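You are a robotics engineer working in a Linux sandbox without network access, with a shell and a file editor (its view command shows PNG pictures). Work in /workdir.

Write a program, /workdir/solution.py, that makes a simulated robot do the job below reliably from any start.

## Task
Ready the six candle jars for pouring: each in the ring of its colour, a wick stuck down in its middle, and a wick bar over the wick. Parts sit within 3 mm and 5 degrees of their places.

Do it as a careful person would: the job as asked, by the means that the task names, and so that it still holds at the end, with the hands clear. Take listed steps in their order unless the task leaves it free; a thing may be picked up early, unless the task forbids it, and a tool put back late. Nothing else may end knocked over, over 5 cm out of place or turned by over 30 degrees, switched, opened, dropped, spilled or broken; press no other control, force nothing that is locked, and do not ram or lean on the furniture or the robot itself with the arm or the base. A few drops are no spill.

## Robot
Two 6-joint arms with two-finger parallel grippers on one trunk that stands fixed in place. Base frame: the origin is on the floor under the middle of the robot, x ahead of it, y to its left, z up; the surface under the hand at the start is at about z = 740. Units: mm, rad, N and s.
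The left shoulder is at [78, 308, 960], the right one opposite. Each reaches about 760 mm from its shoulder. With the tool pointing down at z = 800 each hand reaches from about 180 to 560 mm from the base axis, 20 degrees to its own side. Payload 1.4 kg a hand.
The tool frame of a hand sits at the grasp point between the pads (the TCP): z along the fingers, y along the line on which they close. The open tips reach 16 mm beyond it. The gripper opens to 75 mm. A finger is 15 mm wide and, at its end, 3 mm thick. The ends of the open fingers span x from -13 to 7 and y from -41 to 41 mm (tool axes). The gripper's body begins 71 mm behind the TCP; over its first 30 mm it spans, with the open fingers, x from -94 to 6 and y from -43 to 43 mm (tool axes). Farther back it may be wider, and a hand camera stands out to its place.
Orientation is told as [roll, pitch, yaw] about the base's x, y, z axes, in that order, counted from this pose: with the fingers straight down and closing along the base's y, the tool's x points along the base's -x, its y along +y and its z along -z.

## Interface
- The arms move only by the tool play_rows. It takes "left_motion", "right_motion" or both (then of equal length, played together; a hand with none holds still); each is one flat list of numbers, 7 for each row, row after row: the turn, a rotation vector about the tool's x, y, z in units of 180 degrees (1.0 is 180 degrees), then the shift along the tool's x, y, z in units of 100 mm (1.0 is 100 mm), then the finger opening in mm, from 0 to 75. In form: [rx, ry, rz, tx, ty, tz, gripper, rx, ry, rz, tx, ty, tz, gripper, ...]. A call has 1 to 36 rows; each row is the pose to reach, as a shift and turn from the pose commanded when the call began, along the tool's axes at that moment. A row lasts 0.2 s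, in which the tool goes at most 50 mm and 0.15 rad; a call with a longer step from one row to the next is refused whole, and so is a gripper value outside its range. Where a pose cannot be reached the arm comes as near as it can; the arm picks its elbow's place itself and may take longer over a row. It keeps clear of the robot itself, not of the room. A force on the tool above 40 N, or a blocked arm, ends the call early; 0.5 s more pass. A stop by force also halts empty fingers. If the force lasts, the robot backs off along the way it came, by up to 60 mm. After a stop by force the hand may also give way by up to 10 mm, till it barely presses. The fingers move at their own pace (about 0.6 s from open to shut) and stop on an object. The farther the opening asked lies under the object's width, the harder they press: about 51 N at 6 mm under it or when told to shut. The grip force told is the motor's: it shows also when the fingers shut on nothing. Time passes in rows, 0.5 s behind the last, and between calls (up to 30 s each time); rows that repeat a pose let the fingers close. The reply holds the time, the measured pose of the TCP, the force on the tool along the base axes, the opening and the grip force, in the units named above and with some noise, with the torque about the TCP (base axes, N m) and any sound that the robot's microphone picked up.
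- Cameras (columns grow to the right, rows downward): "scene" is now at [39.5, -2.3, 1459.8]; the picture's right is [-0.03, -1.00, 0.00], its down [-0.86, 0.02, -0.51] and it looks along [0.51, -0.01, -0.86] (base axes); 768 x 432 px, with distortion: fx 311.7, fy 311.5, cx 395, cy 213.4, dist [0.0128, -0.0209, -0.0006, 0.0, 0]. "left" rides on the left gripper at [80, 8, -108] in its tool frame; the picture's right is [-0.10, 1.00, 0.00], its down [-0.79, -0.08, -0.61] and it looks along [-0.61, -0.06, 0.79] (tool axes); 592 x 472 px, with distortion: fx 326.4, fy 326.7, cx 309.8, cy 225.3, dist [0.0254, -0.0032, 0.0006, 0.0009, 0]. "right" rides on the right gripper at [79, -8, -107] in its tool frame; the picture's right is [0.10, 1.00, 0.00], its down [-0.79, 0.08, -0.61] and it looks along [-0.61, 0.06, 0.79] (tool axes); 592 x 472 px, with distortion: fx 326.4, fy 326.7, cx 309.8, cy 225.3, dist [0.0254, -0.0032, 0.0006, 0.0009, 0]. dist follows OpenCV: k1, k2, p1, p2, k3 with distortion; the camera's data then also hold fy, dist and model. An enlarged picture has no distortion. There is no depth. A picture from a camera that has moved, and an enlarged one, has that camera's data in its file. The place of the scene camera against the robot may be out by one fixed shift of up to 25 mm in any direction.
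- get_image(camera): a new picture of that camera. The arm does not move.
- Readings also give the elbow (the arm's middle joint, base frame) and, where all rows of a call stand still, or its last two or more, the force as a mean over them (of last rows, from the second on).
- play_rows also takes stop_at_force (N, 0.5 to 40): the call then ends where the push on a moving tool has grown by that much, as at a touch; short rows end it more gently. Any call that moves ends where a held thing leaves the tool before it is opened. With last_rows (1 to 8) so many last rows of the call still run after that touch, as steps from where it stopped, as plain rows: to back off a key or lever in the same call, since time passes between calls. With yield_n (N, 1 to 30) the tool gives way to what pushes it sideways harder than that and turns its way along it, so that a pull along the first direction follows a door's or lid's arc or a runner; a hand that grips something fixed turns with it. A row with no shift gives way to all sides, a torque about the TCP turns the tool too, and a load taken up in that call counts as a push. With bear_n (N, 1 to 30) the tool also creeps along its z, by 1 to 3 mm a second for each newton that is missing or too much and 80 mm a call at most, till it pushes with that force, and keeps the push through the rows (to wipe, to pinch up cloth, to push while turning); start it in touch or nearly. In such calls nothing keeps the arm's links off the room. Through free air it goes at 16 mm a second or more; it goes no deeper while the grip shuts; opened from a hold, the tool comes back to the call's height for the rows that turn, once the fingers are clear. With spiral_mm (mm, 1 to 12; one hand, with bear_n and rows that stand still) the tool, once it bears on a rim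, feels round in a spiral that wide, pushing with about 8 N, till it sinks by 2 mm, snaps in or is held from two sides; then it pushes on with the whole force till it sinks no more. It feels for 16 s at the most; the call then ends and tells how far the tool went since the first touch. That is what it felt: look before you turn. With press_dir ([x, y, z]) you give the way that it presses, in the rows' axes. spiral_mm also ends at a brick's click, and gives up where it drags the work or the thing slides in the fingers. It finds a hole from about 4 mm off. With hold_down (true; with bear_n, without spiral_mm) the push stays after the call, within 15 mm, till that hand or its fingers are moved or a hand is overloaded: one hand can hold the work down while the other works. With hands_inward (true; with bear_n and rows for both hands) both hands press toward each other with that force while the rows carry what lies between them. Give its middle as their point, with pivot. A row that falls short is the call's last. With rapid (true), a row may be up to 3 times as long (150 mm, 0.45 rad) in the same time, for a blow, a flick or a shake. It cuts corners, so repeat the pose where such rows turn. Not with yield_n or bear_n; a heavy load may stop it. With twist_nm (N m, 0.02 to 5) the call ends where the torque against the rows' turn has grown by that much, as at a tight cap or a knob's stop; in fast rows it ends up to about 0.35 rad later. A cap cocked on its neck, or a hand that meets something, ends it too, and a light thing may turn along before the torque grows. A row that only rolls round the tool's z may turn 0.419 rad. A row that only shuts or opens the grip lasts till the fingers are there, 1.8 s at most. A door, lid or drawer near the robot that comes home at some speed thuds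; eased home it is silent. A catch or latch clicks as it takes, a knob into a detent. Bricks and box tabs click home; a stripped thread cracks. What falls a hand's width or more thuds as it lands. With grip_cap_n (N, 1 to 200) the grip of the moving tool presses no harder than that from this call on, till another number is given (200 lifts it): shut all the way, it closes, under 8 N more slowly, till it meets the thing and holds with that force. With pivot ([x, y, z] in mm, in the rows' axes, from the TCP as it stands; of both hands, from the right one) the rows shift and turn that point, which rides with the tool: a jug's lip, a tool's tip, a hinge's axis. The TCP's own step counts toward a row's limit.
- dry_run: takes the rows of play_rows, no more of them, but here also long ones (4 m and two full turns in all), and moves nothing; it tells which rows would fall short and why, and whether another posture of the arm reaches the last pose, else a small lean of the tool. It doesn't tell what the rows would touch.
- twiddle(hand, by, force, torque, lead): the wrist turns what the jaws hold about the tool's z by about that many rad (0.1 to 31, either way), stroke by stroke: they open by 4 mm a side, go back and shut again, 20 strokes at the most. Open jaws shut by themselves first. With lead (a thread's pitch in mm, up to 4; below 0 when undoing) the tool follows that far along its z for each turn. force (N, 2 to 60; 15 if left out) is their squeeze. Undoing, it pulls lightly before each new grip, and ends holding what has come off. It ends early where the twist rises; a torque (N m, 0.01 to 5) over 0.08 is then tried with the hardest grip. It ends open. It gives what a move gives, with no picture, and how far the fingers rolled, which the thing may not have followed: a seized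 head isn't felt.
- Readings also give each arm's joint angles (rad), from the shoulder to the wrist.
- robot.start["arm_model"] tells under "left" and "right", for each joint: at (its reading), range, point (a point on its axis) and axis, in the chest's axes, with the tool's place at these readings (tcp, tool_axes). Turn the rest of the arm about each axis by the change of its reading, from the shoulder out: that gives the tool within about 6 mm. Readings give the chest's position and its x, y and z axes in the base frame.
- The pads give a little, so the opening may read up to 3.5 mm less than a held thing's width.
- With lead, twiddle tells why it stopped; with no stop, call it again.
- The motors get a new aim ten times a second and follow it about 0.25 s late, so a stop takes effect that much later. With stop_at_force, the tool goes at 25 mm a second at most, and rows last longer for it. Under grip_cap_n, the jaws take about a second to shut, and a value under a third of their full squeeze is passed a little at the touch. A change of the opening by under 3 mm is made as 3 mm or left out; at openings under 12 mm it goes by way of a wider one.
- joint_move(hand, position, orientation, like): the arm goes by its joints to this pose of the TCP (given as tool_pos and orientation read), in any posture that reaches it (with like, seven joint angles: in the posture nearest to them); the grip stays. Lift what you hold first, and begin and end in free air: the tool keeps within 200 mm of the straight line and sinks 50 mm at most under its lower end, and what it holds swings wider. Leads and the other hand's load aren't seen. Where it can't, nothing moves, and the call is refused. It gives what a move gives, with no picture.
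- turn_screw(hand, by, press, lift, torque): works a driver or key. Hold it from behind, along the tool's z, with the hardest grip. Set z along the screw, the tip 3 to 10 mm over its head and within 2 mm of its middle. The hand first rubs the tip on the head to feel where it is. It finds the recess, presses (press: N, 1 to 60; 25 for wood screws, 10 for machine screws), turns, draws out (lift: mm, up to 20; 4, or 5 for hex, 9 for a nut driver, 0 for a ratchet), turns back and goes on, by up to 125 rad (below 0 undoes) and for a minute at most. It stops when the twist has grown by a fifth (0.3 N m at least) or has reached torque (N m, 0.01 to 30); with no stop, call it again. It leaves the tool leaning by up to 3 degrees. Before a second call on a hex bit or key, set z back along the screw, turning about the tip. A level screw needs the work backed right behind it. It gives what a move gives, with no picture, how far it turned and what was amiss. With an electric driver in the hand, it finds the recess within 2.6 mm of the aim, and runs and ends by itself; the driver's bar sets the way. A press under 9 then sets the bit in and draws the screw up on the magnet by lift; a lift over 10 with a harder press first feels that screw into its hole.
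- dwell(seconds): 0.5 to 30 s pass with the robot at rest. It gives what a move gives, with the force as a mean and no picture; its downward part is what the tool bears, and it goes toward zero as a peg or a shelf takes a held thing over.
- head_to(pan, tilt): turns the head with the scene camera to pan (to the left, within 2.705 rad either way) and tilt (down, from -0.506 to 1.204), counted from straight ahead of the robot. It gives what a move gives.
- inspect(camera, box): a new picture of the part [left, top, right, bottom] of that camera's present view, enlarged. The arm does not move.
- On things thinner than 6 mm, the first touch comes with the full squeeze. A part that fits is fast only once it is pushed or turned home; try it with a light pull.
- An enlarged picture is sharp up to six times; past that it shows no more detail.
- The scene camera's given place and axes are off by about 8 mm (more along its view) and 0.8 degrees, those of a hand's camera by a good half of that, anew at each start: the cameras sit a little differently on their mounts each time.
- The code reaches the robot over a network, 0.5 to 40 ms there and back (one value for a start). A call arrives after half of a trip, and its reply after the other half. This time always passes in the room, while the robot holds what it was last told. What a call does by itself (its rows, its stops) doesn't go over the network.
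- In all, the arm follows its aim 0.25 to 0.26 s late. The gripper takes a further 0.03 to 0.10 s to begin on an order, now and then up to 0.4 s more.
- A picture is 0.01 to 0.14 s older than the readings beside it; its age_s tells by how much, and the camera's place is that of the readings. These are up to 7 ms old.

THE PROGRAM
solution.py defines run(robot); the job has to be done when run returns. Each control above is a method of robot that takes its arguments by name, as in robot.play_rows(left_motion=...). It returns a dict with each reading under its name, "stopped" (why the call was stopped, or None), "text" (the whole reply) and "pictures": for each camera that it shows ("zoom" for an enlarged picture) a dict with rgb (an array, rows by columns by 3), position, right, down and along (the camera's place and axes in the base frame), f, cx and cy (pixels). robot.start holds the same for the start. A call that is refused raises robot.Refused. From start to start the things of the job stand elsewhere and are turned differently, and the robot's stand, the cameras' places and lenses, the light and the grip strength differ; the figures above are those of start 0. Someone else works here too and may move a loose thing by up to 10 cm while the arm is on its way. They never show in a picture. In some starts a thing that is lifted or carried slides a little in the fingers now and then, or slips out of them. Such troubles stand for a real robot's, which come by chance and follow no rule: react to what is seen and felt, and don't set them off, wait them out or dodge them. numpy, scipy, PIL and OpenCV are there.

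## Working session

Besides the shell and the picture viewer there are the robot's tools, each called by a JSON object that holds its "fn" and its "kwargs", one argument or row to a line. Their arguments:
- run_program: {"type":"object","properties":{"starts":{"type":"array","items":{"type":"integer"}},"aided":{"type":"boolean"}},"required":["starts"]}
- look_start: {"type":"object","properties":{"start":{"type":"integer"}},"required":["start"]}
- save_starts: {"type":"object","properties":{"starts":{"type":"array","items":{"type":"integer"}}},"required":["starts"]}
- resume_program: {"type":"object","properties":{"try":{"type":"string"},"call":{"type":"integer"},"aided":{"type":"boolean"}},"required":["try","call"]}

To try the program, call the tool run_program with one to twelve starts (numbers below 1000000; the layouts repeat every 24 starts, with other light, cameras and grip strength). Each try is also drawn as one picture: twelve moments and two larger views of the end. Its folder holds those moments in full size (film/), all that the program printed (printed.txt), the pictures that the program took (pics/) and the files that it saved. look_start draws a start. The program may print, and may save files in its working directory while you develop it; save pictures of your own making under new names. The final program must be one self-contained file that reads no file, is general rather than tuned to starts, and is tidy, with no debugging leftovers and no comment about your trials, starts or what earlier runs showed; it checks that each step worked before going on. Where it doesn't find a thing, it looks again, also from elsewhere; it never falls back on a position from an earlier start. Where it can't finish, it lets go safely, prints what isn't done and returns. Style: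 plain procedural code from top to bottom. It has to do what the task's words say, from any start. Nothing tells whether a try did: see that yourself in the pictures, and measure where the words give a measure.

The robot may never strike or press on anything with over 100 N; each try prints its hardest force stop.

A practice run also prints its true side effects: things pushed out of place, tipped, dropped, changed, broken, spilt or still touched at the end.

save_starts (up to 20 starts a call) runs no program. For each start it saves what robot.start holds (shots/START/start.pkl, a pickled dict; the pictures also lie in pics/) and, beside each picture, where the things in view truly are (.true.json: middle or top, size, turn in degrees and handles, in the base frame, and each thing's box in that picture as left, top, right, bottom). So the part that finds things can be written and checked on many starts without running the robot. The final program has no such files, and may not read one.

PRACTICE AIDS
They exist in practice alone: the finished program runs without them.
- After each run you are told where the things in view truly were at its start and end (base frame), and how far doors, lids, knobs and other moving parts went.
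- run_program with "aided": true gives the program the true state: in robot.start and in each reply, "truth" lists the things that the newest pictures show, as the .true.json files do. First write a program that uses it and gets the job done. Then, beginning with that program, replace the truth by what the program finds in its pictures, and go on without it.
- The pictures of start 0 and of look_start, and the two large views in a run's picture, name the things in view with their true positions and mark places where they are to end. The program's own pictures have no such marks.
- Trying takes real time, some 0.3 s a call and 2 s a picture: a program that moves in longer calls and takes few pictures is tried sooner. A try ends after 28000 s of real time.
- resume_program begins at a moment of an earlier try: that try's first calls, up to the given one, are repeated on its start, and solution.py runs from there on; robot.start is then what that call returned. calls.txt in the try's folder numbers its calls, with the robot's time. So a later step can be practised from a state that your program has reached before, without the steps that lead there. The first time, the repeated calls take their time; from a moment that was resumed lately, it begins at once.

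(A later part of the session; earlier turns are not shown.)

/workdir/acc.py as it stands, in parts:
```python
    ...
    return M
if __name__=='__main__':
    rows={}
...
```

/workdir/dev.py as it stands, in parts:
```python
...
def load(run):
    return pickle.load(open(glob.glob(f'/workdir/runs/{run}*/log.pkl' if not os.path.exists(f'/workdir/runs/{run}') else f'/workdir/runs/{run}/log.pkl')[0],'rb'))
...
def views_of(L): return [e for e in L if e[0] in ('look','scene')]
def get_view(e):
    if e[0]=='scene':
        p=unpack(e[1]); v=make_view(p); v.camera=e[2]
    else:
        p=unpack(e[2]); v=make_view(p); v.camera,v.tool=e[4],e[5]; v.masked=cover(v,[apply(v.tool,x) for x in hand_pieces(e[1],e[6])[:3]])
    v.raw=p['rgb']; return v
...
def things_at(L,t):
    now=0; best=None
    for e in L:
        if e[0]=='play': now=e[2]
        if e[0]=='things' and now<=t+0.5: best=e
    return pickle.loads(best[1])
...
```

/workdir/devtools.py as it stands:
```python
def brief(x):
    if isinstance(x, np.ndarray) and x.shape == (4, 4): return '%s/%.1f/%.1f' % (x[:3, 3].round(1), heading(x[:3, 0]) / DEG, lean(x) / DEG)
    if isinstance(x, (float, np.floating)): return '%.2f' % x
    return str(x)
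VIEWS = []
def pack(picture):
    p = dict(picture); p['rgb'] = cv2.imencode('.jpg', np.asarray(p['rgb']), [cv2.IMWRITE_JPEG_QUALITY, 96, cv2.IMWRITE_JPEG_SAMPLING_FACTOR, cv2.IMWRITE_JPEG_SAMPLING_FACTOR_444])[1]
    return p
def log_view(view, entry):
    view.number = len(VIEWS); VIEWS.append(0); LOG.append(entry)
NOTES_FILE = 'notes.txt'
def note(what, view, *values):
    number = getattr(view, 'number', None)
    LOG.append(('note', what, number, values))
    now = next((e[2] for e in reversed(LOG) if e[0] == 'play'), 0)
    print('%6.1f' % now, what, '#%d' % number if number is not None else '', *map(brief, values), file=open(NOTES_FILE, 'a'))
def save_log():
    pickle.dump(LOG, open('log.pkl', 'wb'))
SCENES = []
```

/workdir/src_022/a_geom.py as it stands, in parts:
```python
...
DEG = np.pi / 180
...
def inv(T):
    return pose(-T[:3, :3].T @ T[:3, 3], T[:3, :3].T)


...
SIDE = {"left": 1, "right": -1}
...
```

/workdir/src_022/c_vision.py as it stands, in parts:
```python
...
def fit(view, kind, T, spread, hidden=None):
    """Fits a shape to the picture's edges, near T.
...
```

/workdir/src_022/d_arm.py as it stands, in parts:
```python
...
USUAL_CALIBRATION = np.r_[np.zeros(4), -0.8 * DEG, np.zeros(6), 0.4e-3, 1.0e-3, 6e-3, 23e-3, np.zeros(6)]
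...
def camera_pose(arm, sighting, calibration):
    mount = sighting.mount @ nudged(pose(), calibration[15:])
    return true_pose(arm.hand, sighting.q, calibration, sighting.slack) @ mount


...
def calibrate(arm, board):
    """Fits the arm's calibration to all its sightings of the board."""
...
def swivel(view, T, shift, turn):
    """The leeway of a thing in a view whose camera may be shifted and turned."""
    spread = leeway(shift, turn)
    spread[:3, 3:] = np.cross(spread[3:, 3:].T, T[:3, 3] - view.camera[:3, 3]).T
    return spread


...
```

{"fn": "run_program", "kwargs": {
  "starts": [2,4,5,6,7,8,9,10,12,16,19,20],
  "aided": true
}}

```text
start 2: the program ran to its end; ended at 916 s after 714 calls; force stops 0; side effects: none; picture: runs/022_start2/film.png
truly, at the start (base frame, mm): candle jar middle [728.0, 355.0, 770.0], turned 6.0 degrees; tabbed wick middle [324.0, -126.0, 789.0], turned -67.0 degrees; wick bar middle [539.0, -123.0, 747.0], turned 4.0 degrees; candle jar middle [338.0, 301.0, 770.0], turned 117.0 degrees; tabbed wick middle [348.0, -181.0, 789.0], turned -67.0 degrees; wick bar middle [616.0, -125.0, 747.0], turned -101.0 degrees; candle jar middle [328.0, 182.0, 770.0], turned -166.0 degrees; tabbed wick middle [372.0, -236.0, 789.0], turned -67.0 degrees; wick bar middle [553.0, -237.0, 747.0], turned 18.0 degrees; candle jar middle [628.0, 404.0, 770.0], turned -118.0 degrees; tabbed wick middle [379.0, -102.0, 789.0], turned -67.0 degrees; wick bar middle [703.0, -222.0, 747.0], turned -156.0 degrees; candle jar middle [526.0, 295.0, 770.0], turned -35.0 degrees; tabbed wick middle [403.0, -157.0, 789.0], turned -67.0 degrees; wick bar middle [517.0, -340.0, 747.0], turned -156.0 degrees; candle jar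 middle [501.0, 490.0, 770.0], turned 169.0 degrees
truly, at the end (base frame, mm): candle jar middle [475.0, 181.0, 782.0], turned -15.0 degrees; wick bar middle [565.0, -2.0, 815.0], turned 90.0 degrees; candle jar middle [474.0, 91.0, 782.0], turned 139.0 degrees; tabbed wick middle [566.0, 89.0, 802.0], turned -30.0 degrees; wick bar middle [474.0, -2.0, 815.0], turned -90.0 degrees; candle jar middle [566.0, 182.0, 782.0], turned -160.0 degrees; tabbed wick middle [473.0, -2.0, 802.0], turned -43.0 degrees; wick bar middle [566.0, 91.0, 815.0], turned -89.0 degrees; candle jar middle [473.0, -3.0, 782.0], turned -166.0 degrees; tabbed wick middle [567.0, 181.0, 802.0], turned -27.0 degrees; wick bar middle [475.0, 90.0, 815.0], turned -90.0 degrees; candle jar middle [565.0, 91.0, 782.0], turned -58.0 degrees; tabbed wick middle [565.0, -3.0, 802.0], turned -44.0 degrees; wick bar middle [566.0, 182.0, 815.0], turned 90.0 degrees; candle jar middle [565.0, -2.0, 782.0], turned 99.0 degrees; tabbed wick middle [474.0, 91.0, 802.0], turned -37.0 degrees

start 4: the program ran to its end; ended at 1308 s after 970 calls; force stops 0; side effects: none; picture: runs/022_start4/film.png
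truly, at the start (base frame, mm): tabbed wick middle [362.0, -225.0, 789.0], turned -89.0 degrees; wick bar middle [711.0, -236.0, 747.0], turned -124.0 degrees; candle jar middle [486.0, 209.0, 770.0], turned 137.0 degrees; tabbed wick middle [363.0, -285.0, 789.0], turned -89.0 degrees; wick bar middle [563.0, -295.0, 747.0], turned 13.0 degrees; candle jar middle [499.0, 343.0, 770.0], turned -127.0 degrees; tabbed wick middle [364.0, -345.0, 789.0], turned -89.0 degrees; wick bar middle [525.0, -372.0, 747.0], turned -3.0 degrees; candle jar middle [672.0, 211.0, 770.0], turned -167.0 degrees; tabbed wick middle [422.0, -224.0, 789.0], turned -89.0 degrees; wick bar middle [640.0, -387.0, 747.0], turned 13.0 degrees; candle jar middle [625.0, 381.0, 770.0], turned -15.0 degrees; tabbed wick middle [423.0, -284.0, 789.0], turned -89.0 degrees; wick bar middle [552.0, -474.0, 747.0], turned -26.0 degrees; candle jar middle [399.0, 116.0, 770.0], turned 30.0 degrees; tabbed wick middle [424.0, -344.0, 789.0], turned -89.0 degrees
truly, at the end (base frame, mm): candle jar middle [525.0, 31.0, 782.0], turned 24.0 degrees; tabbed wick middle [618.0, 31.0, 802.0], turned -57.0 degrees; wick bar middle [526.0, -61.0, 815.0], turned -90.0 degrees; candle jar middle [524.0, -61.0, 782.0], turned 115.0 degrees; tabbed wick middle [525.0, -61.0, 802.0], turned -54.0 degrees; wick bar middle [616.0, -152.0, 815.0], turned 91.0 degrees; candle jar middle [617.0, 31.0, 782.0], turned -158.0 degrees; tabbed wick middle [524.0, -153.0, 802.0], turned -62.0 degrees; wick bar middle [616.0, 32.0, 815.0], turned -90.0 degrees; candle jar middle [524.0, -153.0, 782.0], turned 145.0 degrees; tabbed wick middle [616.0, -60.0, 802.0], turned -78.0 degrees; wick bar middle [524.0, 31.0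, 815.0], turned 90.0 degrees; candle jar middle [615.0, -61.0, 782.0], turned -44.0 degrees; tabbed wick middle [617.0, -152.0, 802.0], turned -72.0 degrees; wick bar middle [614.0, -61.0, 815.0], turned 90.0 degrees; candle jar middle [616.0, -151.0, 782.0], turned -7.0 degrees
Setback: the bar does not go over the wick.
Setback: the bar does not go over the wick.
Setback: the bar does not go over the wick.
Setback: the bar does not go over the wick.
Not done: the bar of ring 6.

start 5: the program ran to its end; ended at 1205 s after 922 calls; force stops 0; side effects: none; picture: runs/022_start5/film.png
truly, at the start (base frame, mm): candle jar middle [417.0, 259.0, 770.0], turned 14.0 degrees; tabbed wick middle [311.0, -139.0, 789.0], turned -80.0 degrees; wick bar middle [568.0, -164.0, 747.0], turned 9.0 degrees; candle jar middle [344.0, 58.0, 770.0], turned 66.0 degrees; tabbed wick middle [322.0, -198.0, 789.0], turned -80.0 degrees; wick bar middle [518.0, -234.0, 747.0], turned -1.0 degrees; candle jar middle [536.0, 276.0, 770.0], turned -102.0 degrees; tabbed wick middle [333.0, -257.0, 789.0], turned -80.0 degrees; wick bar middle [667.0, -207.0, 747.0], turned 77.0 degrees; candle jar middle [627.0, 261.0, 770.0], turned -118.0 degrees; tabbed wick middle [370.0, -128.0, 789.0], turned -80.0 degrees; wick bar middle [701.0, -300.0, 747.0], turned -17.0 degrees; candle jar middle [585.0, 403.0, 770.0], turned -76.0 degrees; tabbed wick middle [381.0, -187.0, 789.0], turned -80.0 degrees; wick bar middle [491.0, -386.0, 747.0], turned -9.0 degrees; candle jar middle [320.0, 288.0, 770.0], turned 149.0 degrees
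truly, at the end (base frame, mm): candle jar middle [475.0, 132.0, 782.0], turned -2.0 degrees; tabbed wick middle [474.0, 132.0, 802.0], turned -43.0 degrees; wick bar middle [567.0, -52.0, 815.0], turned 90.0 degrees; candle jar middle [567.0, -52.0, 782.0], turned 41.0 degrees; tabbed wick middle [566.0, 39.0, 802.0], turned -48.0 degrees; wick bar middle [567.0, 131.0, 815.0], turned 88.0 degrees; candle jar middle [566.0, 132.0, 782.0], turned -117.0 degrees; tabbed wick middle [475.0, -52.0, 802.0], turned -63.0 degrees; wick bar middle [475.0, -52.0, 815.0], turned 90.0 degrees; candle jar middle [475.0, -52.0, 782.0], turned -155.0 degrees; tabbed wick middle [567.0, 132.0, 802.0], turned -44.0 degrees; wick bar middle [475.0, 132.0, 815.0], turned 89.0 degrees; candle jar middle [566.0, 40.0, 782.0], turned -114.0 degrees; tabbed wick middle [567.0, -52.0, 802.0], turned -74.0 degrees; wick bar middle [567.0, 40.0, 815.0], turned 90.0 degrees; candle jar middle [474.0, 40.0, 783.0], turned 122.0 degrees
Setback: the wick is not seen at its ring.

start 6: the program ran to its end; ended at 1593 s after 1122 calls; force stops 0; side effects: none; picture: runs/022_start6/film.png
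truly, at the start (base frame, mm): candle jar middle [509.0, 299.0, 770.0], turned 146.0 degrees; tabbed wick middle [364.0, -241.0, 789.0], turned -92.0 degrees; wick bar middle [578.0, -259.0, 747.0], turned 5.0 degrees; candle jar middle [735.0, 323.0, 770.0], turned -135.0 degrees; tabbed wick middle [362.0, -301.0, 789.0], turned -92.0 degrees; wick bar middle [691.0, -278.0, 747.0], turned 14.0 degrees; candle jar middle [630.0, 272.0, 770.0], turned -39.0 degrees; tabbed wick middle [360.0, -361.0, 789.0], turned -92.0 degrees; wick bar middle [667.0, -341.0, 747.0], turned -25.0 degrees; candle jar middle [600.0, 177.0, 770.0], turned -33.0 degrees; tabbed wick middle [424.0, -243.0, 789.0], turned -92.0 degrees; wick bar middle [518.0, -373.0, 747.0], turned 1.0 degrees; candle jar middle [395.0, 103.0, 770.0], turned -11.0 degrees; tabbed wick middle [422.0, -303.0, 789.0], turned -92.0 degrees; candle jar middle [698.0, 158.0, 770.0], turned -70.0 degrees; tabbed wick middle [420.0, -363.0, 789.0], turned -92.0 degrees
truly, at the end (base frame, mm): candle jar middle [525.0, 32.0, 782.0], turned 116.0 degrees; tabbed wick middle [616.0, 33.0, 802.0], turned -57.0 degrees; wick bar middle [618.0, 32.0, 815.0], turned 90.0 degrees; candle jar middle [525.0, -60.0, 782.0], turned -144.0 degrees; tabbed wick middle [525.0, 32.0, 802.0], turned -59.0 degrees; wick bar middle [524.0, 33.0, 815.0], turned -90.0 degrees; candle jar middle [525.0, -153.0, 782.0], turned -80.0 degrees; tabbed wick middle [525.0, -61.0, 802.0], turned -53.0 degrees; wick bar middle [524.0, -61.0, 815.0], turned 90.0 degrees; candle jar middle [617.0, 32.0, 782.0], turned -44.0 degrees; tabbed wick middle [616.0, -152.0, 802.0], turned -85.0 degrees; wick bar middle [615.0, -152.0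, 815.0], turned 90.0 degrees; candle jar middle [617.0, -60.0, 782.0], turned -38.0 degrees; tabbed wick middle [618.0, -60.0, 802.0], turned -71.0 degrees; wick bar middle [617.0, -60.0, 815.0], turned 90.0 degrees; candle jar middle [616.0, -152.0, 782.0], turned -129.0 degrees
Setback: the right arm fell short.
Setback: the bar is not seen in the hand.
Setback: the bar is not seen in the hand.
Setback: the bar is not seen in the hand.
Setback: the bar is not seen in the hand.
Setback: the bar is not seen in the hand.
Setback: the wick is not seen at its place.
Setback: the bar is not seen in the hand.
Setback: the bar is not seen in the hand.
Setback: the bar is not seen in the hand.
Setback: the bar is not seen in the hand.
Setback: the bar is not seen in the hand.
Setback: the bar is not seen in the hand.
Setback: the bar does not go over the wick.
Setback: the bar does not go over the wick.
Setback: the bar does not go over the wick.
Setback: the bar does not go over the wick.

start 7: the program ran to its end; ended at 2463 s after 1885 calls; force stops 1, the hardest at 40 N; side effects: none; picture: runs/022_start7/film.png
truly, at the start (base frame, mm): candle jar middle [484.0, 341.0, 770.0], turned -21.0 degrees; tabbed wick middle [317.0, -314.0, 789.0], turned -62.0 degrees; wick bar middle [655.0, -245.0, 747.0], turned 67.0 degrees; candle jar middle [343.0, -86.0, 770.0], turned 168.0 degrees; tabbed wick middle [346.0, -367.0, 789.0], turned -62.0 degrees; wick bar middle [623.0, -328.0, 747.0], turned 3.0 degrees; candle jar middle [331.0, 228.0, 770.0], turned 113.0 degrees; tabbed wick middle [374.0, -420.0, 789.0], turned -62.0 degrees; wick bar middle [621.0, -405.0, 747.0], turned -14.0 degrees; candle jar middle [574.0, 190.0, 770.0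], turned -110.0 degrees; tabbed wick middle [370.0, -285.0, 789.0], turned -62.0 degrees; wick bar middle [715.0, -415.0, 747.0], turned 22.0 degrees; candle jar middle [444.0, 196.0, 770.0], turned 40.0 degrees; tabbed wick middle [399.0, -338.0, 789.0], turned -62.0 degrees; wick bar middle [548.0, -536.0, 747.0], turned -85.0 degrees; candle jar middle [717.0, 336.0, 770.0], turned -58.0 degrees
truly, at the end (base frame, mm): candle jar middle [566.0, -110.0, 782.0], turned -79.0 degrees; tabbed wick middle [315.0, -311.0, 789.0], turned -59.0 degrees; wick bar middle [655.0, -245.0, 747.0], turned 67.0 degrees; candle jar middle [567.0, -203.0, 782.0], turned -166.0 degrees; tabbed wick middle [576.0, -15.0, 803.0], turned 86.0 degrees; wick bar middle [623.0, -328.0, 747.0], turned 3.0 degrees; candle jar middle [474.0, -203.0, 782.0], turned 81.0 degrees; tabbed wick middle [373.0, -417.0, 789.0], turned -62.0 degrees; wick bar middle [621.0, -405.0, 747.0], turned -14.0 degrees; candle jar middle [566.0, -19.0, 782.0], turned -128.0 degrees; tabbed wick middle [369.0, -282.0, 789.0], turned -60.0 degrees; wick bar middle [715.0, -415.0, 747.0], turned 22.0 degrees; candle jar middle [447.0, 199.0, 770.0], turned 41.0 degrees; tabbed wick middle [398.0, -337.0, 789.0], turned -62.0 degrees; wick bar middle [568.0, -18.0, 815.0], turned 100.0 degrees; candle jar middle [475.0, -111.0, 782.0], turned -103.0 degrees
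ng.
Setback: the jar does not go into its ring.
Setback: the jar does not go into its ring.
Setback: the jar does not go into its ring.
Setback: the jar does not go into its ring.
Setback: the jar does not go into its ring.
Setback: the jar does not go into its ring.
Setback: the jar does not go into its ring.
Setback: the wick is not where it was.
Setback: the wick is not where it was.
Setback: the wick is not where it was.
Setback: the fingers do not hold the wick.
Setback: the fingers do not hold the wick.
Setback: the wick is not where it was.
Setback: the wick is not where it was.
Setback: the wick is not where it was.
Setback: the wick is not where it was.
Setback: the wick is not where it was.
Setback: the wick is not where it was.
Setback: the wick is not where it was.
Setback: the fingers do not hold the wick.
Setback: the wick is not where it was.
Setback: the wick is not where it was.
Setback: the fingers do not hold the wick.
Setback: the fingers do not hold the wick.
Setback: the jar is not seen in its ring.
Setback: the fingers do not hold the wick.
Setback: the fingers do not hold the wick.
Setback: the fingers do not hold the wick.
Setback: the jar is not seen in its ring.
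Setback: the fingers do not hold the wick.
Setback: the fingers do not hold the wick.
Setback: the fingers do not hold the wick.
Setback: the fingers do not hold the wick.
Setback: the fingers do not hold the wick.
Setback: the wick is not where it was.
Setback: the fingers do not hold the wick.
Setback: the wick is not where it was.
Setback: the wick is not where it was.
Setback: the fingers do not hold the wick.
Setback: the wick is not where it was.
Setback: the fingers do not hold the wick.
Setback: the fingers do not hold the wick.
Setback: the wick is not where it was.
Setback: the bar is not where it was.
Setback: the bar is not where it was.
Setback: the bar does not go over the wick.
Setback: the bar is not where it was.
Setback: the bar is not where it was.
Setback: the bar is not seen at its place.
Setback: the wick is not seen at its place.
Setback: the wick is not seen at its place.
Not done: the jar of ring 4.
Not done: the wick of ring 1.
Not done: the wick of ring 2.
Not done: the wick of ring 3.
Not done: the wick of ring 4.
Not done: the wick of ring 5.
Not done: the wick of ring 6.
Not done: the bar of ring 1.
Not done: the bar of ring 2.
Not done: the bar of ring 3.
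Not done: the bar of ring 4.
Not done: the bar of ring 5.
Not done: the bar of ring 6.

start 8: the program ran to its end; ended at 1767 s after 1350 calls; force stops 0; side effects: none; picture: runs/022_start8/film.png
truly, at the start (base frame, mm): candle jar middle [350.0, 164.0, 770.0], turned 35.0 degrees; tabbed wick middle [366.0, -114.0, 789.0], turned -91.0 degrees; wick bar middle [626.0, -79.0, 747.0], turned 3.0 degrees; candle jar middle [731.0, 427.0, 770.0], turned 100.0 degrees; tabbed wick middle [364.0, -174.0, 789.0], turned -91.0 degrees; wick bar middle [539.0, -140.0, 747.0], turned -170.0 degrees; candle jar middle [448.0, 484.0, 770.0], turned -110.0 degrees; tabbed wick middle [363.0, -234.0, 789.0], turned -91.0 degrees; wick bar middle [515.0, -251.0, 747.0], turned -22.0 degrees; candle jar middle [675.0, 289.0, 770.0], turned 66.0 degrees; tabbed wick middle [426.0, -115.0, 789.0], turned -91.0 degrees; wick bar middle [652.0, -249.0, 747.0], turned -9.0 degrees; candle jar middle [315.0, 335.0, 770.0], turned -158.0 degrees; tabbed wick middle [424.0, -175.0, 789.0], turned -91.0 degrees; wick bar middle [548.0, -318.0, 747.0], turned 157.0 degrees; candle jar middle [615.0, 397.0, 770.0], turned 128.0 degrees
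truly, at the end (base frame, mm): candle jar middle [567.0, 89.0, 782.0], turned 37.0 degrees; wick bar middle [474.0, -1.0, 819.0], turned 90.0 degrees; candle jar middle [473.0, 91.0, 782.0], turned 120.0 degrees; tabbed wick middle [567.0, 89.0, 802.0], turned -44.0 degrees; wick bar middle [568.0, 89.0, 815.0], turned -90.0 degrees; candle jar middle [565.0, 182.0, 782.0], turned -147.0 degrees; tabbed wick middle [566.0, -1.0, 802.0], turned -73.0 degrees; wick bar middle [566.0, 181.0, 815.0], turned -90.0 degrees; candle jar middle [475.0, -3.0, 782.0], turned 17.0 degrees; wick bar middle [566.0, -2.0, 815.0], turned 90.0 degrees; candle jar middle [475.0, 182.0, 782.0], turned 180.0 degrees; tabbed wick middle [475.0, 91.0, 802.0], turned -95.0 degrees; wick bar middle [474.0, 181.0, 815.0], turned -90.0 degrees; candle jar middle [566.0, -2.0, 782.0], turned 74.0 degrees; tabbed wick middle [475.0, -2.0, 802.0], turned -96.0 degrees; wick bar middle [473.0, 90.0, 815.0], turned 90.0 degrees
Setback: the wick is not seen at its ring.
Setback: the wick is not seen in the hand.
Setback: the jar is not seen at its place.
Setback: the jar is not seen at its place.
Setback: the wick is not seen at its ring.
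Setback: the wick is not seen at its place.
Setback: the bar does not go over the wick.
Setback: the bar does not go over the wick.
Setback: the wick is not seen in its jar.
Setback: the wick is not seen at its ring.
Setback: the jar is not seen in its ring.
Setback: the bar does not go over the wick.

start 9: the program ran to its end; ended at 1150 s after 857 calls; force stops 0; side effects: none; picture: runs/022_start9/film.png
truly, at the start (base frame, mm): candle jar middle [380.0, 272.0, 770.0], turned 101.0 degrees; tabbed wick middle [439.0, -115.0, 789.0], turned -121.0 degrees; wick bar middle [628.0, -88.0, 747.0], turned 42.0 degrees; candle jar middle [312.0, 118.0, 770.0], turned 101.0 degrees; tabbed wick middle [408.0, -166.0, 789.0], turned -121.0 degrees; wick bar middle [620.0, -157.0, 747.0], turned -1.0 degrees; candle jar middle [503.0, 349.0, 770.0], turned 170.0 degrees; tabbed wick middle [377.0, -217.0, 789.0], turned -121.0 degrees; wick bar middle [622.0, -194.0, 747.0], turned -3.0 degrees; candle jar middle [598.0, 297.0, 770.0], turned 98.0 degrees; tabbed wick middle [490.0, -146.0, 789.0], turned -121.0 degrees; wick bar middle [630.0, -238.0, 747.0], turned 7.0 degrees; candle jar middle [375.0, 499.0, 770.0], turned -124.0 degrees; tabbed wick middle [459.0, -197.0, 789.0], turned -121.0 degrees; wick bar middle [597.0, -299.0, 747.0], turned 1.0 degrees; candle jar middle [663.0, 488.0, 770.0], turned 28.0 degrees
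truly, at the end (base frame, mm): candle jar middle [565.0, 90.0, 782.0], turned 99.0 degrees; wick bar middle [475.0, 90.0, 815.0], turned 90.0 degrees; candle jar middle [566.0, -1.0, 782.0], turned 75.0 degrees; tabbed wick middle [567.0, 90.0, 802.0], turned -91.0 degrees; wick bar middle [473.0, -1.0, 815.0], turned 90.0 degrees; candle jar middle [566.0, 182.0, 782.0], turned 152.0 degrees; tabbed wick middle [377.0, -217.0, 789.0], turned -122.0 degrees; wick bar middle [622.0, -194.0, 747.0], turned -3.0 degrees; candle jar middle [473.0, -2.0, 782.0], turned 64.0 degrees; tabbed wick middle [474.0, 90.0, 802.0], turned -99.0 degrees; wick bar middle [567.0, -2.0, 815.0], turned 90.0 degrees; candle jar middle [381.0, 573.0, 768.0], turned 172.0 degrees; tabbed wick middle [474.0, -2.0, 802.0], turned -101.0 degrees; wick bar middle [566.0, 91.0, 815.0], turned 90.0 degrees; candle jar middle [475.0, 90.0, 782.0], turned -33.0 degrees; tabbed wick middle [567.0, -1.0, 802.0], turned -102.0 degrees
Setback: stopped in row 6 (left hand): the held thing left the tool; the commanded pose is now the measured one.
Setback: stopped in row 6 (left hand): the held thing left the tool; the commanded pose is now the measured one.
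Setback: the bar does not go over the wick.
Not done: the jar of ring 4.
Not done: the wick of ring 4.
Not done: the bar of ring 4.

start 10: the program ran to its end; ended at 863 s after 685 calls; force stops 0; side effects: none; picture: runs/022_start10/film.png
truly, at the start (base frame, mm): candle jar middle [528.0, 159.0, 770.0], turned 23.0 degrees; tabbed wick middle [325.0, -295.0, 789.0], turned -73.0 degrees; wick bar middle [639.0, -246.0, 747.0], turned -16.0 degrees; candle jar middle [365.0, 152.0, 770.0], turned -115.0 degrees; tabbed wick middle [343.0, -352.0, 789.0], turned -73.0 degrees; wick bar middle [554.0, -318.0, 747.0], turned 24.0 degrees; candle jar middle [457.0, 342.0, 770.0], turned 58.0 degrees; tabbed wick middle [361.0, -410.0, 789.0], turned -73.0 degrees; wick bar middle [755.0, -323.0, 747.0], turned 3.0 degrees; candle jar middle [698.0, 232.0, 770.0], turned -37.0 degrees; tabbed wick middle [383.0, -277.0, 789.0], turned -73.0 degrees; wick bar middle [556.0, -377.0, 747.0], turned 168.0 degrees; candle jar middle [265.0, 284.0, 770.0], turned -94.0 degrees; tabbed wick middle [400.0, -335.0, 789.0], turned -73.0 degrees; wick bar middle [459.0, -496.0, 747.0], turned 30.0 degrees; candle jar middle [351.0, 27.0, 770.0], turned -114.0 degrees
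truly, at the end (base frame, mm): candle jar middle [474.0, 32.0, 782.0], turned 7.0 degrees; wick bar middle [474.0, 33.0, 815.0], turned 90.0 degrees; candle jar middle [473.0, -60.0, 782.0], turned -143.0 degrees; tabbed wick middle [474.0, -60.0, 802.0], turned -34.0 degrees; wick bar middle [566.0, -152.0, 815.0], turned 90.0 degrees; candle jar middle [567.0, 32.0, 782.0], turned 24.0 degrees; tabbed wick middle [475.0, -153.0, 802.0], turned -37.0 degrees; wick bar middle [474.0, -153.0, 815.0], turned 90.0 degrees; candle jar middle [474.0, -153.0, 782.0], turned -93.0 degrees; tabbed wick middle [566.0, 32.0, 802.0], turned -45.0 degrees; wick bar middle [567.0, 32.0, 815.0], turned -90.0 degrees; candle jar middle [567.0, -60.0, 782.0], turned -138.0 degrees; tabbed wick middle [567.0, -59.0, 802.0], turned -42.0 degrees; wick bar middle [474.0, -60.0, 815.0], turned 91.0 degrees; candle jar middle [566.0, -151.0, 782.0], turned -145.0 degrees; tabbed wick middle [567.0, -152.0, 802.0], turned -43.0 degrees
Setback: the jar is not where it was.

start 12: the program ran to its end; ended at 1156 s after 882 calls; force stops 0; side effects: none; picture: runs/022_start12/film.png
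truly, at the start (base frame, mm): candle jar middle [517.0, 314.0, 770.0], turned -142.0 degrees; tabbed wick middle [397.0, -199.0, 789.0], turned -72.0 degrees; wick bar middle [586.0, -111.0, 747.0], turned 5.0 degrees; candle jar middle [347.0, 268.0, 770.0], turned 43.0 degrees; tabbed wick middle [416.0, -256.0, 789.0], turned -72.0 degrees; wick bar middle [614.0, -158.0, 747.0], turned 9.0 degrees; candle jar middle [765.0, 402.0, 770.0], turned -149.0 degrees; tabbed wick middle [434.0, -313.0, 789.0], turned -72.0 degrees; wick bar middle [585.0, -209.0, 747.0], turned 8.0 degrees; candle jar middle [539.0, 420.0, 770.0], turned 132.0 degrees; tabbed wick middle [454.0, -180.0, 789.0], turned -72.0 degrees; wick bar middle [721.0, -226.0, 747.0], turned 16.0 degrees; candle jar middle [232.0, 283.0, 770.0], turned 88.0 degrees; tabbed wick middle [473.0, -237.0, 789.0], turned -72.0 degrees; wick bar middle [591.0, -282.0, 747.0], turned 10.0 degrees; candle jar middle [314.0, 105.0, 770.0], turned 112.0 degrees
truly, at the end (base frame, mm): candle jar middle [565.0, 90.0, 782.0], turned -167.0 degrees; wick bar middle [475.0, 181.0, 815.0], turned 89.0 degrees; candle jar middle [474.0, 90.0, 782.0], turned 7.0 degrees; tabbed wick middle [475.0, -1.0, 802.0], turned -44.0 degrees; wick bar middle [567.0, -2.0, 815.0], turned 90.0 degrees; candle jar middle [475.0, -2.0, 782.0], turned -153.0 degrees; tabbed wick middle [472.0, 89.0, 802.0], turned -23.0 degrees; wick bar middle [565.0, 90.0, 815.0], turned -90.0 degrees; candle jar middle [566.0, 182.0, 783.0], turned 104.0 degrees; wick bar middle [475.0, -2.0, 815.0], turned 90.0 degrees; candle jar middle [473.0, 181.0, 782.0], turned 106.0 degrees; wick bar middle [567.0, 182.0, 816.0], turned -90.0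 degrees; candle jar middle [566.0, -2.0, 782.0], turned 84.0 degrees; tabbed wick middle [567.0, -1.0, 802.0], turned -44.0 degrees; wick bar middle [474.0, 90.0, 815.0], turned -90.0 degrees; wick plate middle [444.0, -247.0, 742.0], turned -72.0 degrees
Setback: the bar does not go over the wick.

start 16: the program ran to its end; ended at 648 s after 509 calls; force stops 0; side effects: none; picture: runs/022_start16/film.png
truly, at the start (base frame, mm): candle jar middle [344.0, 462.0, 770.0], turned 42.0 degrees; tabbed wick middle [329.0, -221.0, 789.0], turned -62.0 degrees; wick bar middle [627.0, -186.0, 747.0], turned 49.0 degrees; candle jar middle [317.0, -76.0, 770.0], turned 70.0 degrees; tabbed wick middle [357.0, -274.0, 789.0], turned -62.0 degrees; wick bar middle [605.0, -255.0, 747.0], turned -3.0 degrees; candle jar middle [363.0, 83.0, 770.0], turned 102.0 degrees; tabbed wick middle [385.0, -328.0, 789.0], turned -62.0 degrees; wick bar middle [537.0, -328.0, 747.0], turned -1.0 degrees; candle jar middle [755.0, 247.0, 770.0], turned 170.0 degrees; tabbed wick middle [383.0, -193.0, 789.0], turned -62.0 degrees; wick bar middle [751.0, -310.0, 747.0], turned -147.0 degrees; candle jar middle [529.0, 338.0, 770.0], turned 68.0 degrees; tabbed wick middle [410.0, -247.0, 789.0], turned -62.0 degrees; wick bar middle [592.0, -520.0, 747.0], turned 112.0 degrees; candle jar middle [320.0, 297.0, 770.0], turned -97.0 degrees
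truly, at the end (base frame, mm): candle jar middle [344.0, 475.0, 770.0], turned 37.0 degrees; tabbed wick middle [329.0, -221.0, 789.0], turned -62.0 degrees; wick bar middle [627.0, -186.0, 747.0], turned 49.0 degrees; candle jar middle [566.0, -102.0, 782.0], turned 38.0 degrees; tabbed wick middle [357.0, -274.0, 789.0], turned -62.0 degrees; wick bar middle [605.0, -255.0, 747.0], turned -3.0 degrees; candle jar middle [363.0, 83.0, 770.0], turned 102.0 degrees; tabbed wick middle [385.0, -327.0, 789.0], turned -62.0 degrees; wick bar middle [537.0, -328.0, 747.0], turned -1.0 degrees; candle jar middle [755.0, 247.0, 770.0], turned 170.0 degrees; tabbed wick middle [566.0, -102.0, 802.0], turned -58.0 degrees; wick bar middle [751.0, -310.0, 747.0], turned -147.0 degrees; candle jar middle [529.0, 338.0, 770.0], turned 68.0 degrees; tabbed wick middle [410.0, -246.0, 789.0], turned -62.0 degrees; wick bar middle [592.0, -520.0, 747.0], turned 112.0 degrees; candle jar middle [324.0, 302.0, 770.0], turned -98.0 degrees
Setback: the jar is not where it was.
Setback: the jar is not where it was.
Setback: the jar is not where it was.
Setback: the jar is not where it was.
Setback: the jar is not where it was.
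Setback: the jar is not where it was.
Setback: the jar is not where it was.
Setback: the jar is not where it was.
Setback: the jar is not where it was.
Setback: the jar is not where it was.
Setback: the jar is not where it was.
Setback: the jar is not where it was.
Setback: the jar is not where it was.
Setback: the jar is not where it was.
Setback: the jar is not where it was.
Setback: the jar is not where it was.
Setback: the jar is not where it was.
Setback: the jar is not where it was.
Setback: the jar is not where it was.
Setback: the jar is not where it was.
Not done: the jar of ring 1.
Not done: the jar of ring 2.
Not done: the jar of ring 4.
Not done: the jar of ring 5.
Not done: the jar of ring 6.
Not done: the wick of ring 1.
Not done: the wick of ring 2.
Not done: the wick of ring 4.
Not done: the wick of ring 5.
Not done: the wick of ring 6.
Not done: the bar of ring 1.
Not done: the bar of ring 2.
Not done: the bar of ring 4.
Not done: the bar of ring 5.
Not done: the bar of ring 6.

start 19: the program ran to its end; ended at 860 s after 687 calls; force stops 0; side effects: none; picture: runs/022_start19/film.png
truly, at the start (base frame, mm): candle jar middle [522.0, 254.0, 770.0], turned 78.0 degrees; tabbed wick middle [301.0, -172.0, 789.0], turned -78.0 degrees; wick bar middle [502.0, -258.0, 747.0], turned -26.0 degrees; candle jar middle [623.0, 194.0, 770.0], turned 77.0 degrees; tabbed wick middle [313.0, -231.0, 789.0], turned -78.0 degrees; wick bar middle [595.0, -253.0, 747.0], turned 0.0 degrees; candle jar middle [248.0, 243.0, 770.0], turned 77.0 degrees; tabbed wick middle [325.0, -290.0, 789.0], turned -78.0 degrees; wick bar middle [773.0, -227.0, 747.0], turned -173.0 degrees; candle jar middle [712.0, 392.0, 770.0], turned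 129.0 degrees; tabbed wick middle [360.0, -160.0, 789.0], turned -78.0 degrees; wick bar middle [706.0, -271.0, 747.0], turned -5.0 degrees; candle jar middle [394.0, 401.0, 770.0], turned 43.0 degrees; tabbed wick middle [372.0, -219.0, 789.0], turned -78.0 degrees; wick bar middle [588.0, -398.0, 747.0], turned 14.0 degrees; candle jar middle [327.0, 66.0, 770.0], turned 120.0 degrees
truly, at the end (base frame, mm): candle jar middle [567.0, -10.0, 782.0], turned 50.0 degrees; wick bar middle [472.0, 81.0, 815.0], turned 92.0 degrees; candle jar middle [473.0, -10.0, 782.0], turned 50.0 degrees; tabbed wick middle [475.0, -10.0, 802.0], turned -62.0 degrees; wick bar middle [566.0, 82.0, 815.0], turned 90.0 degrees; candle jar middle [567.0, 82.0, 782.0], turned 157.0 degrees; tabbed wick middle [475.0, -103.0, 802.0], turned -57.0 degrees; wick bar middle [476.0, -103.0, 815.0], turned -89.0 degrees; candle jar middle [475.0, -103.0, 782.0], turned 62.0 degrees; tabbed wick middle [566.0, -11.0, 802.0], turned -72.0 degrees; wick bar middle [474.0, -11.0, 815.0], turned 90.0 degrees; candle jar middle [473.0, 82.0, 782.0], turned -3.0 degrees; tabbed wick middle [566.0, -102.0, 802.0], turned -73.0 degrees; wick bar middle [567.0, -101.0, 815.0], turned 90.0 degrees; candle jar middle [566.0, -102.0, 782.0], turned 87.0 degrees; wick bar middle [567.0, -11.0, 815.0], turned 90.0 degrees

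start 20: the program ran to its end; ended at 965 s after 729 calls; force stops 0; side effects: none; picture: runs/022_start20/film.png
truly, at the start (base frame, mm): candle jar middle [749.0, 181.0, 770.0], turned -61.0 degrees; tabbed wick middle [303.0, -250.0, 789.0], turned -76.0 degrees; wick bar middle [663.0, -265.0, 747.0], turned -83.0 degrees; candle jar middle [567.0, 234.0, 770.0], turned 39.0 degrees; tabbed wick middle [317.0, -309.0, 789.0], turned -76.0 degrees; wick bar middle [563.0, -340.0, 747.0], turned -15.0 degrees; candle jar middle [699.0, 390.0, 770.0], turned -133.0 degrees; tabbed wick middle [332.0, -367.0, 789.0], turned -76.0 degrees; wick bar middle [461.0, -434.0, 747.0], turned -2.0 degrees; candle jar middle [552.0, 114.0, 770.0], turned 106.0 degrees; tabbed wick middle [361.0, -236.0, 789.0], turned -76.0 degrees; candle jar middle [390.0, 411.0, 770.0], turned 70.0 degrees; tabbed wick middle [376.0, -294.0, 789.0], turned -76.0 degrees; wick bar middle [482.0, -509.0, 747.0], turned 13.0 degrees; candle jar middle [335.0, 93.0, 770.0], turned 114.0 degrees; tabbed wick middle [390.0, -352.0, 789.0], turned -76.0 degrees
truly, at the end (base frame, mm): candle jar middle [473.0, -18.0, 782.0], turned -105.0 degrees; tabbed wick middle [566.0, -202.0, 802.0], turned -76.0 degrees; wick bar middle [475.0, -203.0, 815.0], turned -91.0 degrees; candle jar middle [622.0, 266.0, 768.0], turned 112.0 degrees; tabbed wick middle [472.0, -19.0, 802.0], turned -32.0 degrees; wick bar middle [566.0, -202.0, 815.0], turned 90.0 degrees; candle jar middle [475.0, -203.0, 782.0], turned 167.0 degrees; tabbed wick middle [332.0, -367.0, 789.0], turned -76.0 degrees; wick bar middle [565.0, -110.0, 815.0], turned 90.0 degrees; candle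 jar middle [567.0, -18.0, 782.0], turned 95.0 degrees; tabbed wick middle [571.0, -17.0, 802.0], turned -57.0 degrees; wick bar middle [568.0, -18.0, 815.0], turned 90.0 degrees; candle jar middle [565.0, -110.0, 782.0], turned 40.0 degrees; tabbed wick middle [565.0, -110.0, 802.0], turned -55.0 degrees; wick bar middle [472.0, -18.0, 815.0], turned 90.0 degrees; candle jar middle [566.0, -202.0, 782.0], turned 66.0 degrees
Setback: stopped in row 5 (left hand): the held thing left the tool; the commanded pose is now the measured one.
Setback: the jar is not where it was.
Setback: the jar is not where it was.
Setback: stopped in row 5 (right hand): the arm was blocked (hand on something outside); the commanded pose is now the measured one.
Not done: the jar of ring 5.
Not done: the wick of ring 5.
Not done: the bar of ring 5.
```

```bash
cd /workdir; cp -r src src_022; python3 summ.py 022_start16 | cut -c1-140 | head -30; python3 summ.py 022_start7 | cut -c1-140 | head -34
```

```text
== 022_start16
  79 666 jar(385,88)>0 l c1 t25 #43-43  !the jar is not where it was
  99 666 jar(385,88)>0 l c1 t25 #48-48  !the jar is not where it was
 113 666 jar(385,88)>0 l c2 t25 #53-53  !the jar is not where it was
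 129 566 jar(774,263)>0 l c13 t62 #57-57  !the jar is not where it was
 147 566 jar(773,262)>0 l c14 t62 #62-62  !the jar is not where it was
 164 566 jar(773,262)>0 l c19 t56 #67-67  !the jar is not where it was
 182 466 jar(357,467)>1 l c2 t33 #71-71  !the jar is not where it was
 195 466 jar(545,347)>1 l c2 t33 #76-76  !the jar is not where it was
 209 466 jar(545,347)>1 l c2 t33 #82-82  !the jar is not where it was
 223 466 jar(357,469)>1 l c2 t33 #88-88  !the jar is not where it was
 237 466 jar(362,476)>1 l c2 t33 #94-94  !the jar is not where it was
 251 466 jar(545,347)>1 l c2 t33 #100-100  !the jar is not where it was
 265 366 jar(362,478)>1 l c3 t33 #105-105  !the jar is not where it was
 278 366 jar(356,479)>1 l c3 t33 #110-110  !the jar is not where it was
 292 266 jar(343,-71)>2 r c1 t25 #114-117  0.10
 325 166 jar(337,301)>4 l c0 t5 #121-121  !the jar is not where it was
 338 166 jar(338,303)>4 l c0 t5 #126-126  !the jar is not where it was
 352 166 jar(340,306)>4 l c0 t15 #131-131  !the jar is not where it was
 365 search jar #135-147 
 410 066 jar(379,43)>0 l c3 t25 #148-148  !the jar is not where it was
 422 search jar #152-166 
 478 066 jar(379,43)>0 l c1 t25 #167-167  !the jar is not where it was
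 490 search jar #171-185 
 547 066 jar(380,42)>0 l c1 t25 #186-186  !the jar is not where it was
 559 066 wick(413,-187)>2 r c1 t25 #190-193  0.08
 600 056 bar(593,-384)>2 r c7 t33 #197-200  0.59
== 022_start7
  79 666 jar(357,219)>0 r c2 t33 #43-43  !the jar is not where it was
 103 666 jar(304,192)>0 r c2 t33 #48-52  !the jar does not go into its ring
 161 666 jar(482,92)>0 r c2 t33 #56-56  !the jar is not where it was
 177 666 jar(482,92)>0 r c2 t33 #61-65  !the jar does not go into its ring
 234 666 jar(345,170)>0 r c2 t33 #69-73  !the jar does not go into its ring
 292 666 jar(345,171)>0 r c3 t33 #77-81  !the jar does not go into its ring
 351 666 jar(601,181)>0 l c3 t33 #85-88  0.17
 386 566 jar(470,187)>1 r c3 t40 #92-92  !the jar is not where it was
 402 566 jar(470,186)>1 r c4 t40 #97-97  !the jar is not where it was
 420 566 jar(470,186)>1 r c5 t46 #102-102  !the jar is not where it was
 438 466 jar(511,332)>1 l c7 t46 #106-109  0.14
 474 366 jar(368,-93)>2 r c0 t15 #113-117  !the jar does not go into its ring
 534 366 jar(402,90)>2 r c0 t15 #121-125  !the jar does not go into its ring
 595 366 jar(403,89)>2 r c0 t15 #129-133  !the jar does not go into its ring
 654 366 jar(404,90)>2 r c0 t15 #137-141  !the jar does not go into its ring
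 721 366 jar(403,90)>2 r c0 t15 #145-149  !the jar does not go into its ring
 779 366 jar(403,92)>2 r c1 t15 #153-156  2.08
 818 266 jar(596,-213)>2 r c1 t15 #160-163  0.39
 854 266 jar(745,326)>4 l c6 t51 #167-170  0.12
 892 166 jar(345,172)>5 r c1 t25 #174-178  !the jar does not go into its ring
 952 166 jar(444,110)>5 r c1 t25 #182-186  !the jar does not go into its ring
1013 166 jar(443,110)>5 r c1 t25 #190-194  !the jar does not go into its ring
1071 166 jar(444,111)>5 r c1 t25 #198-202  !the jar does not go into its ring
1133 166 jar(444,112)>5 r c1 t25 #206-210  !the jar does not go into its ring
1195 166 jar(443,111)>5 r c2 t25 #214-217  0.31
1231 search jar #221-234 
1278 066 wick(397,-427)>0 r c2 t33 #235-235  !the wick is not where it was
1289 search jar #240-255 
1347 066 wick(451,-399)>0 r c2 t33 #256-256  !the wick is not where it was
1358 search jar #262-277 
1418 076 wick(422,-346)>0 r c2 t33 #278-278  !the wick is not where it was
1429 076 wick(395,-294)>0 r c2 t33 #286-286  !the fingers do not hold the wick
1449 086 wick(396,-293)>0 r c2 t33 #295-295  !the fingers do not hold the wick
```

```bash
cd /workdir && cat > t30.py <<'E'
from dev import *
# replay the arm calibration offline
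def replay(run,hand,verbose=True):
    L=load(run); th,board,cards,poster,cals=things_at(L,100)
    V=[e for e in views_of(L) if e[0]=='look' and e[1]==hand][:10]
    arm=SimpleNamespace(hand=hand,calibration=USUAL_CALIBRATION.copy(),sightings=[])
    out=[]
    for e in V:
        view=get_view(e); view.sighting=SimpleNamespace(**e[3]); view.camera=camera_pose(arm,view.sighting,arm.calibration)
        seen=fit(view,'board',board,swivel(view,board,8.0,(3 if len(arm.sightings)<2 else 1.5)*DEG))
        ok=seen.count>130 and seen.support>0.75
        out.append('%d/%.2f%s'%(seen.count,seen.support,'' if ok else '!'))
        if ok:
            scatter=np.linalg.inv(seen.information)+np.diag([0.3]*3+[0.05*DEG]*3)**2
            view.sighting.board=inv(view.camera)@seen.pose; view.sighting.weight=np.linalg.inv(np.linalg.cholesky(scatter)); arm.sightings.append(view.sighting); r=calibrate(arm,board)
    c=arm.calibration
    print(run[4:],hand[0],' '.join(out),'| base',c[:3].round(0),'j',(c[6:11]/DEG).round(1),'rms %.1f'%(np.sqrt((r**2).mean()) if arm.sightings else -1))
if __name__=='__main__':
  for run in sys.argv[1:]:
    for h in SIDE: replay(run,h)
E
python3 t30.py 022_start16 022_start7 022_start8 022_start10 022_start2 022_start5
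```

```text
start16 l 288/0.98 260/0.95 288/0.99 246/0.95 278/0.99 283/0.92 273/0.96 286/0.98 246/0.96 158/0.39! | base [35. 31.  9.] j [  2.7 -10.2  11.3  -1.3  -1.4] rms 17.7
start16 r 267/0.69! 212/0.92 238/0.93 258/0.94 196/0.96 223/0.98 284/0.94 192/0.98 244/0.93 230/0.92 | base [35. -5.  1.] j [ 0.9 -0.1  0.4 -0.1 -3.5] rms 0.4
start7 l 276/0.95 192/0.98 285/0.96 288/0.99 227/0.97 254/0.97 271/0.96 284/0.99 264/0.93 278/0.96 | base [28. -8. -1.] j [ 0.7  0.1 -0.4 -1.9 -3.7] rms 0.9
start7 r 259/0.31! 230/0.85 222/0.93 279/0.97 256/0.92 259/0.95 223/0.96 274/0.94 270/0.97 214/0.89 | base [41. -7. -5.] j [ 0.8 -1.9  6.4  0.3  3.3] rms 1.9
start8 l 260/0.96 138/0.93 264/0.96 266/0.98 222/0.90 272/0.97 267/0.93 288/0.98 281/0.94 228/0.96 | base [-5.  3. -2.] j [-0.  -0.4 -4.4 -1.1 -1.5] rms 1.0
start8 r 266/0.94 267/0.94 268/0.95 257/0.94 268/0.96 260/0.94 275/0.95 284/0.95 279/0.95 262/0.92 | base [29. -1. -1.] j [ 0.6 -0.1  3.1 -1.1  0.4] rms 0.9
start10 l 288/0.97 288/0.97 215/0.95 288/0.98 271/0.95 261/0.95 241/0.92 288/0.98 261/0.92 202/0.95 | base [9. 7. 1.] j [ 0.4  0.5 -0.4  1.5 -2.5] rms 0.6
start10 r 272/0.88 288/0.89 239/0.80 280/0.84 259/0.89 252/0.88 288/0.91 222/0.89 269/0.87 226/0.82 | base [12.  8. -2.] j [ 0.8 -0.3  0.8 -0.5 -3.5] rms 0.6
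start2 l 284/0.96 186/0.91 283/0.97 234/0.92 266/0.96 253/0.86 231/0.87 288/0.98 288/0.95 271/0.96 | base [-19.  10.   1.] j [ 0.2  0.1 -2.8 -1.3  1.8] rms 0.7
start2 r 285/0.99 283/0.97 255/0.96 242/0.95 251/0.96 242/0.97 286/0.97 198/0.96 263/0.94 181/0.88 | base [-8. 11.  3.] j [ 0.2  0.4 -1.3 -2.1 -0.2] rms 0.5
start5 l 284/0.94 242/0.87 288/0.97 288/0.97 251/0.89 284/0.91 189/0.81 285/0.93 231/0.92 260/0.92 | base [ 4. 17. -0.] j [ 0.5 -0.2 -0.8  0.5  0.3] rms 0.5
start5 r 273/0.97 288/0.98 244/0.91 248/0.97 239/0.93 249/0.97 281/0.94 206/0.98 251/0.94 190/0.92 | base [22. 18.  2.] j [ 0.6 -0.5  2.6 -1.4 -0.6] rms 1.1
```

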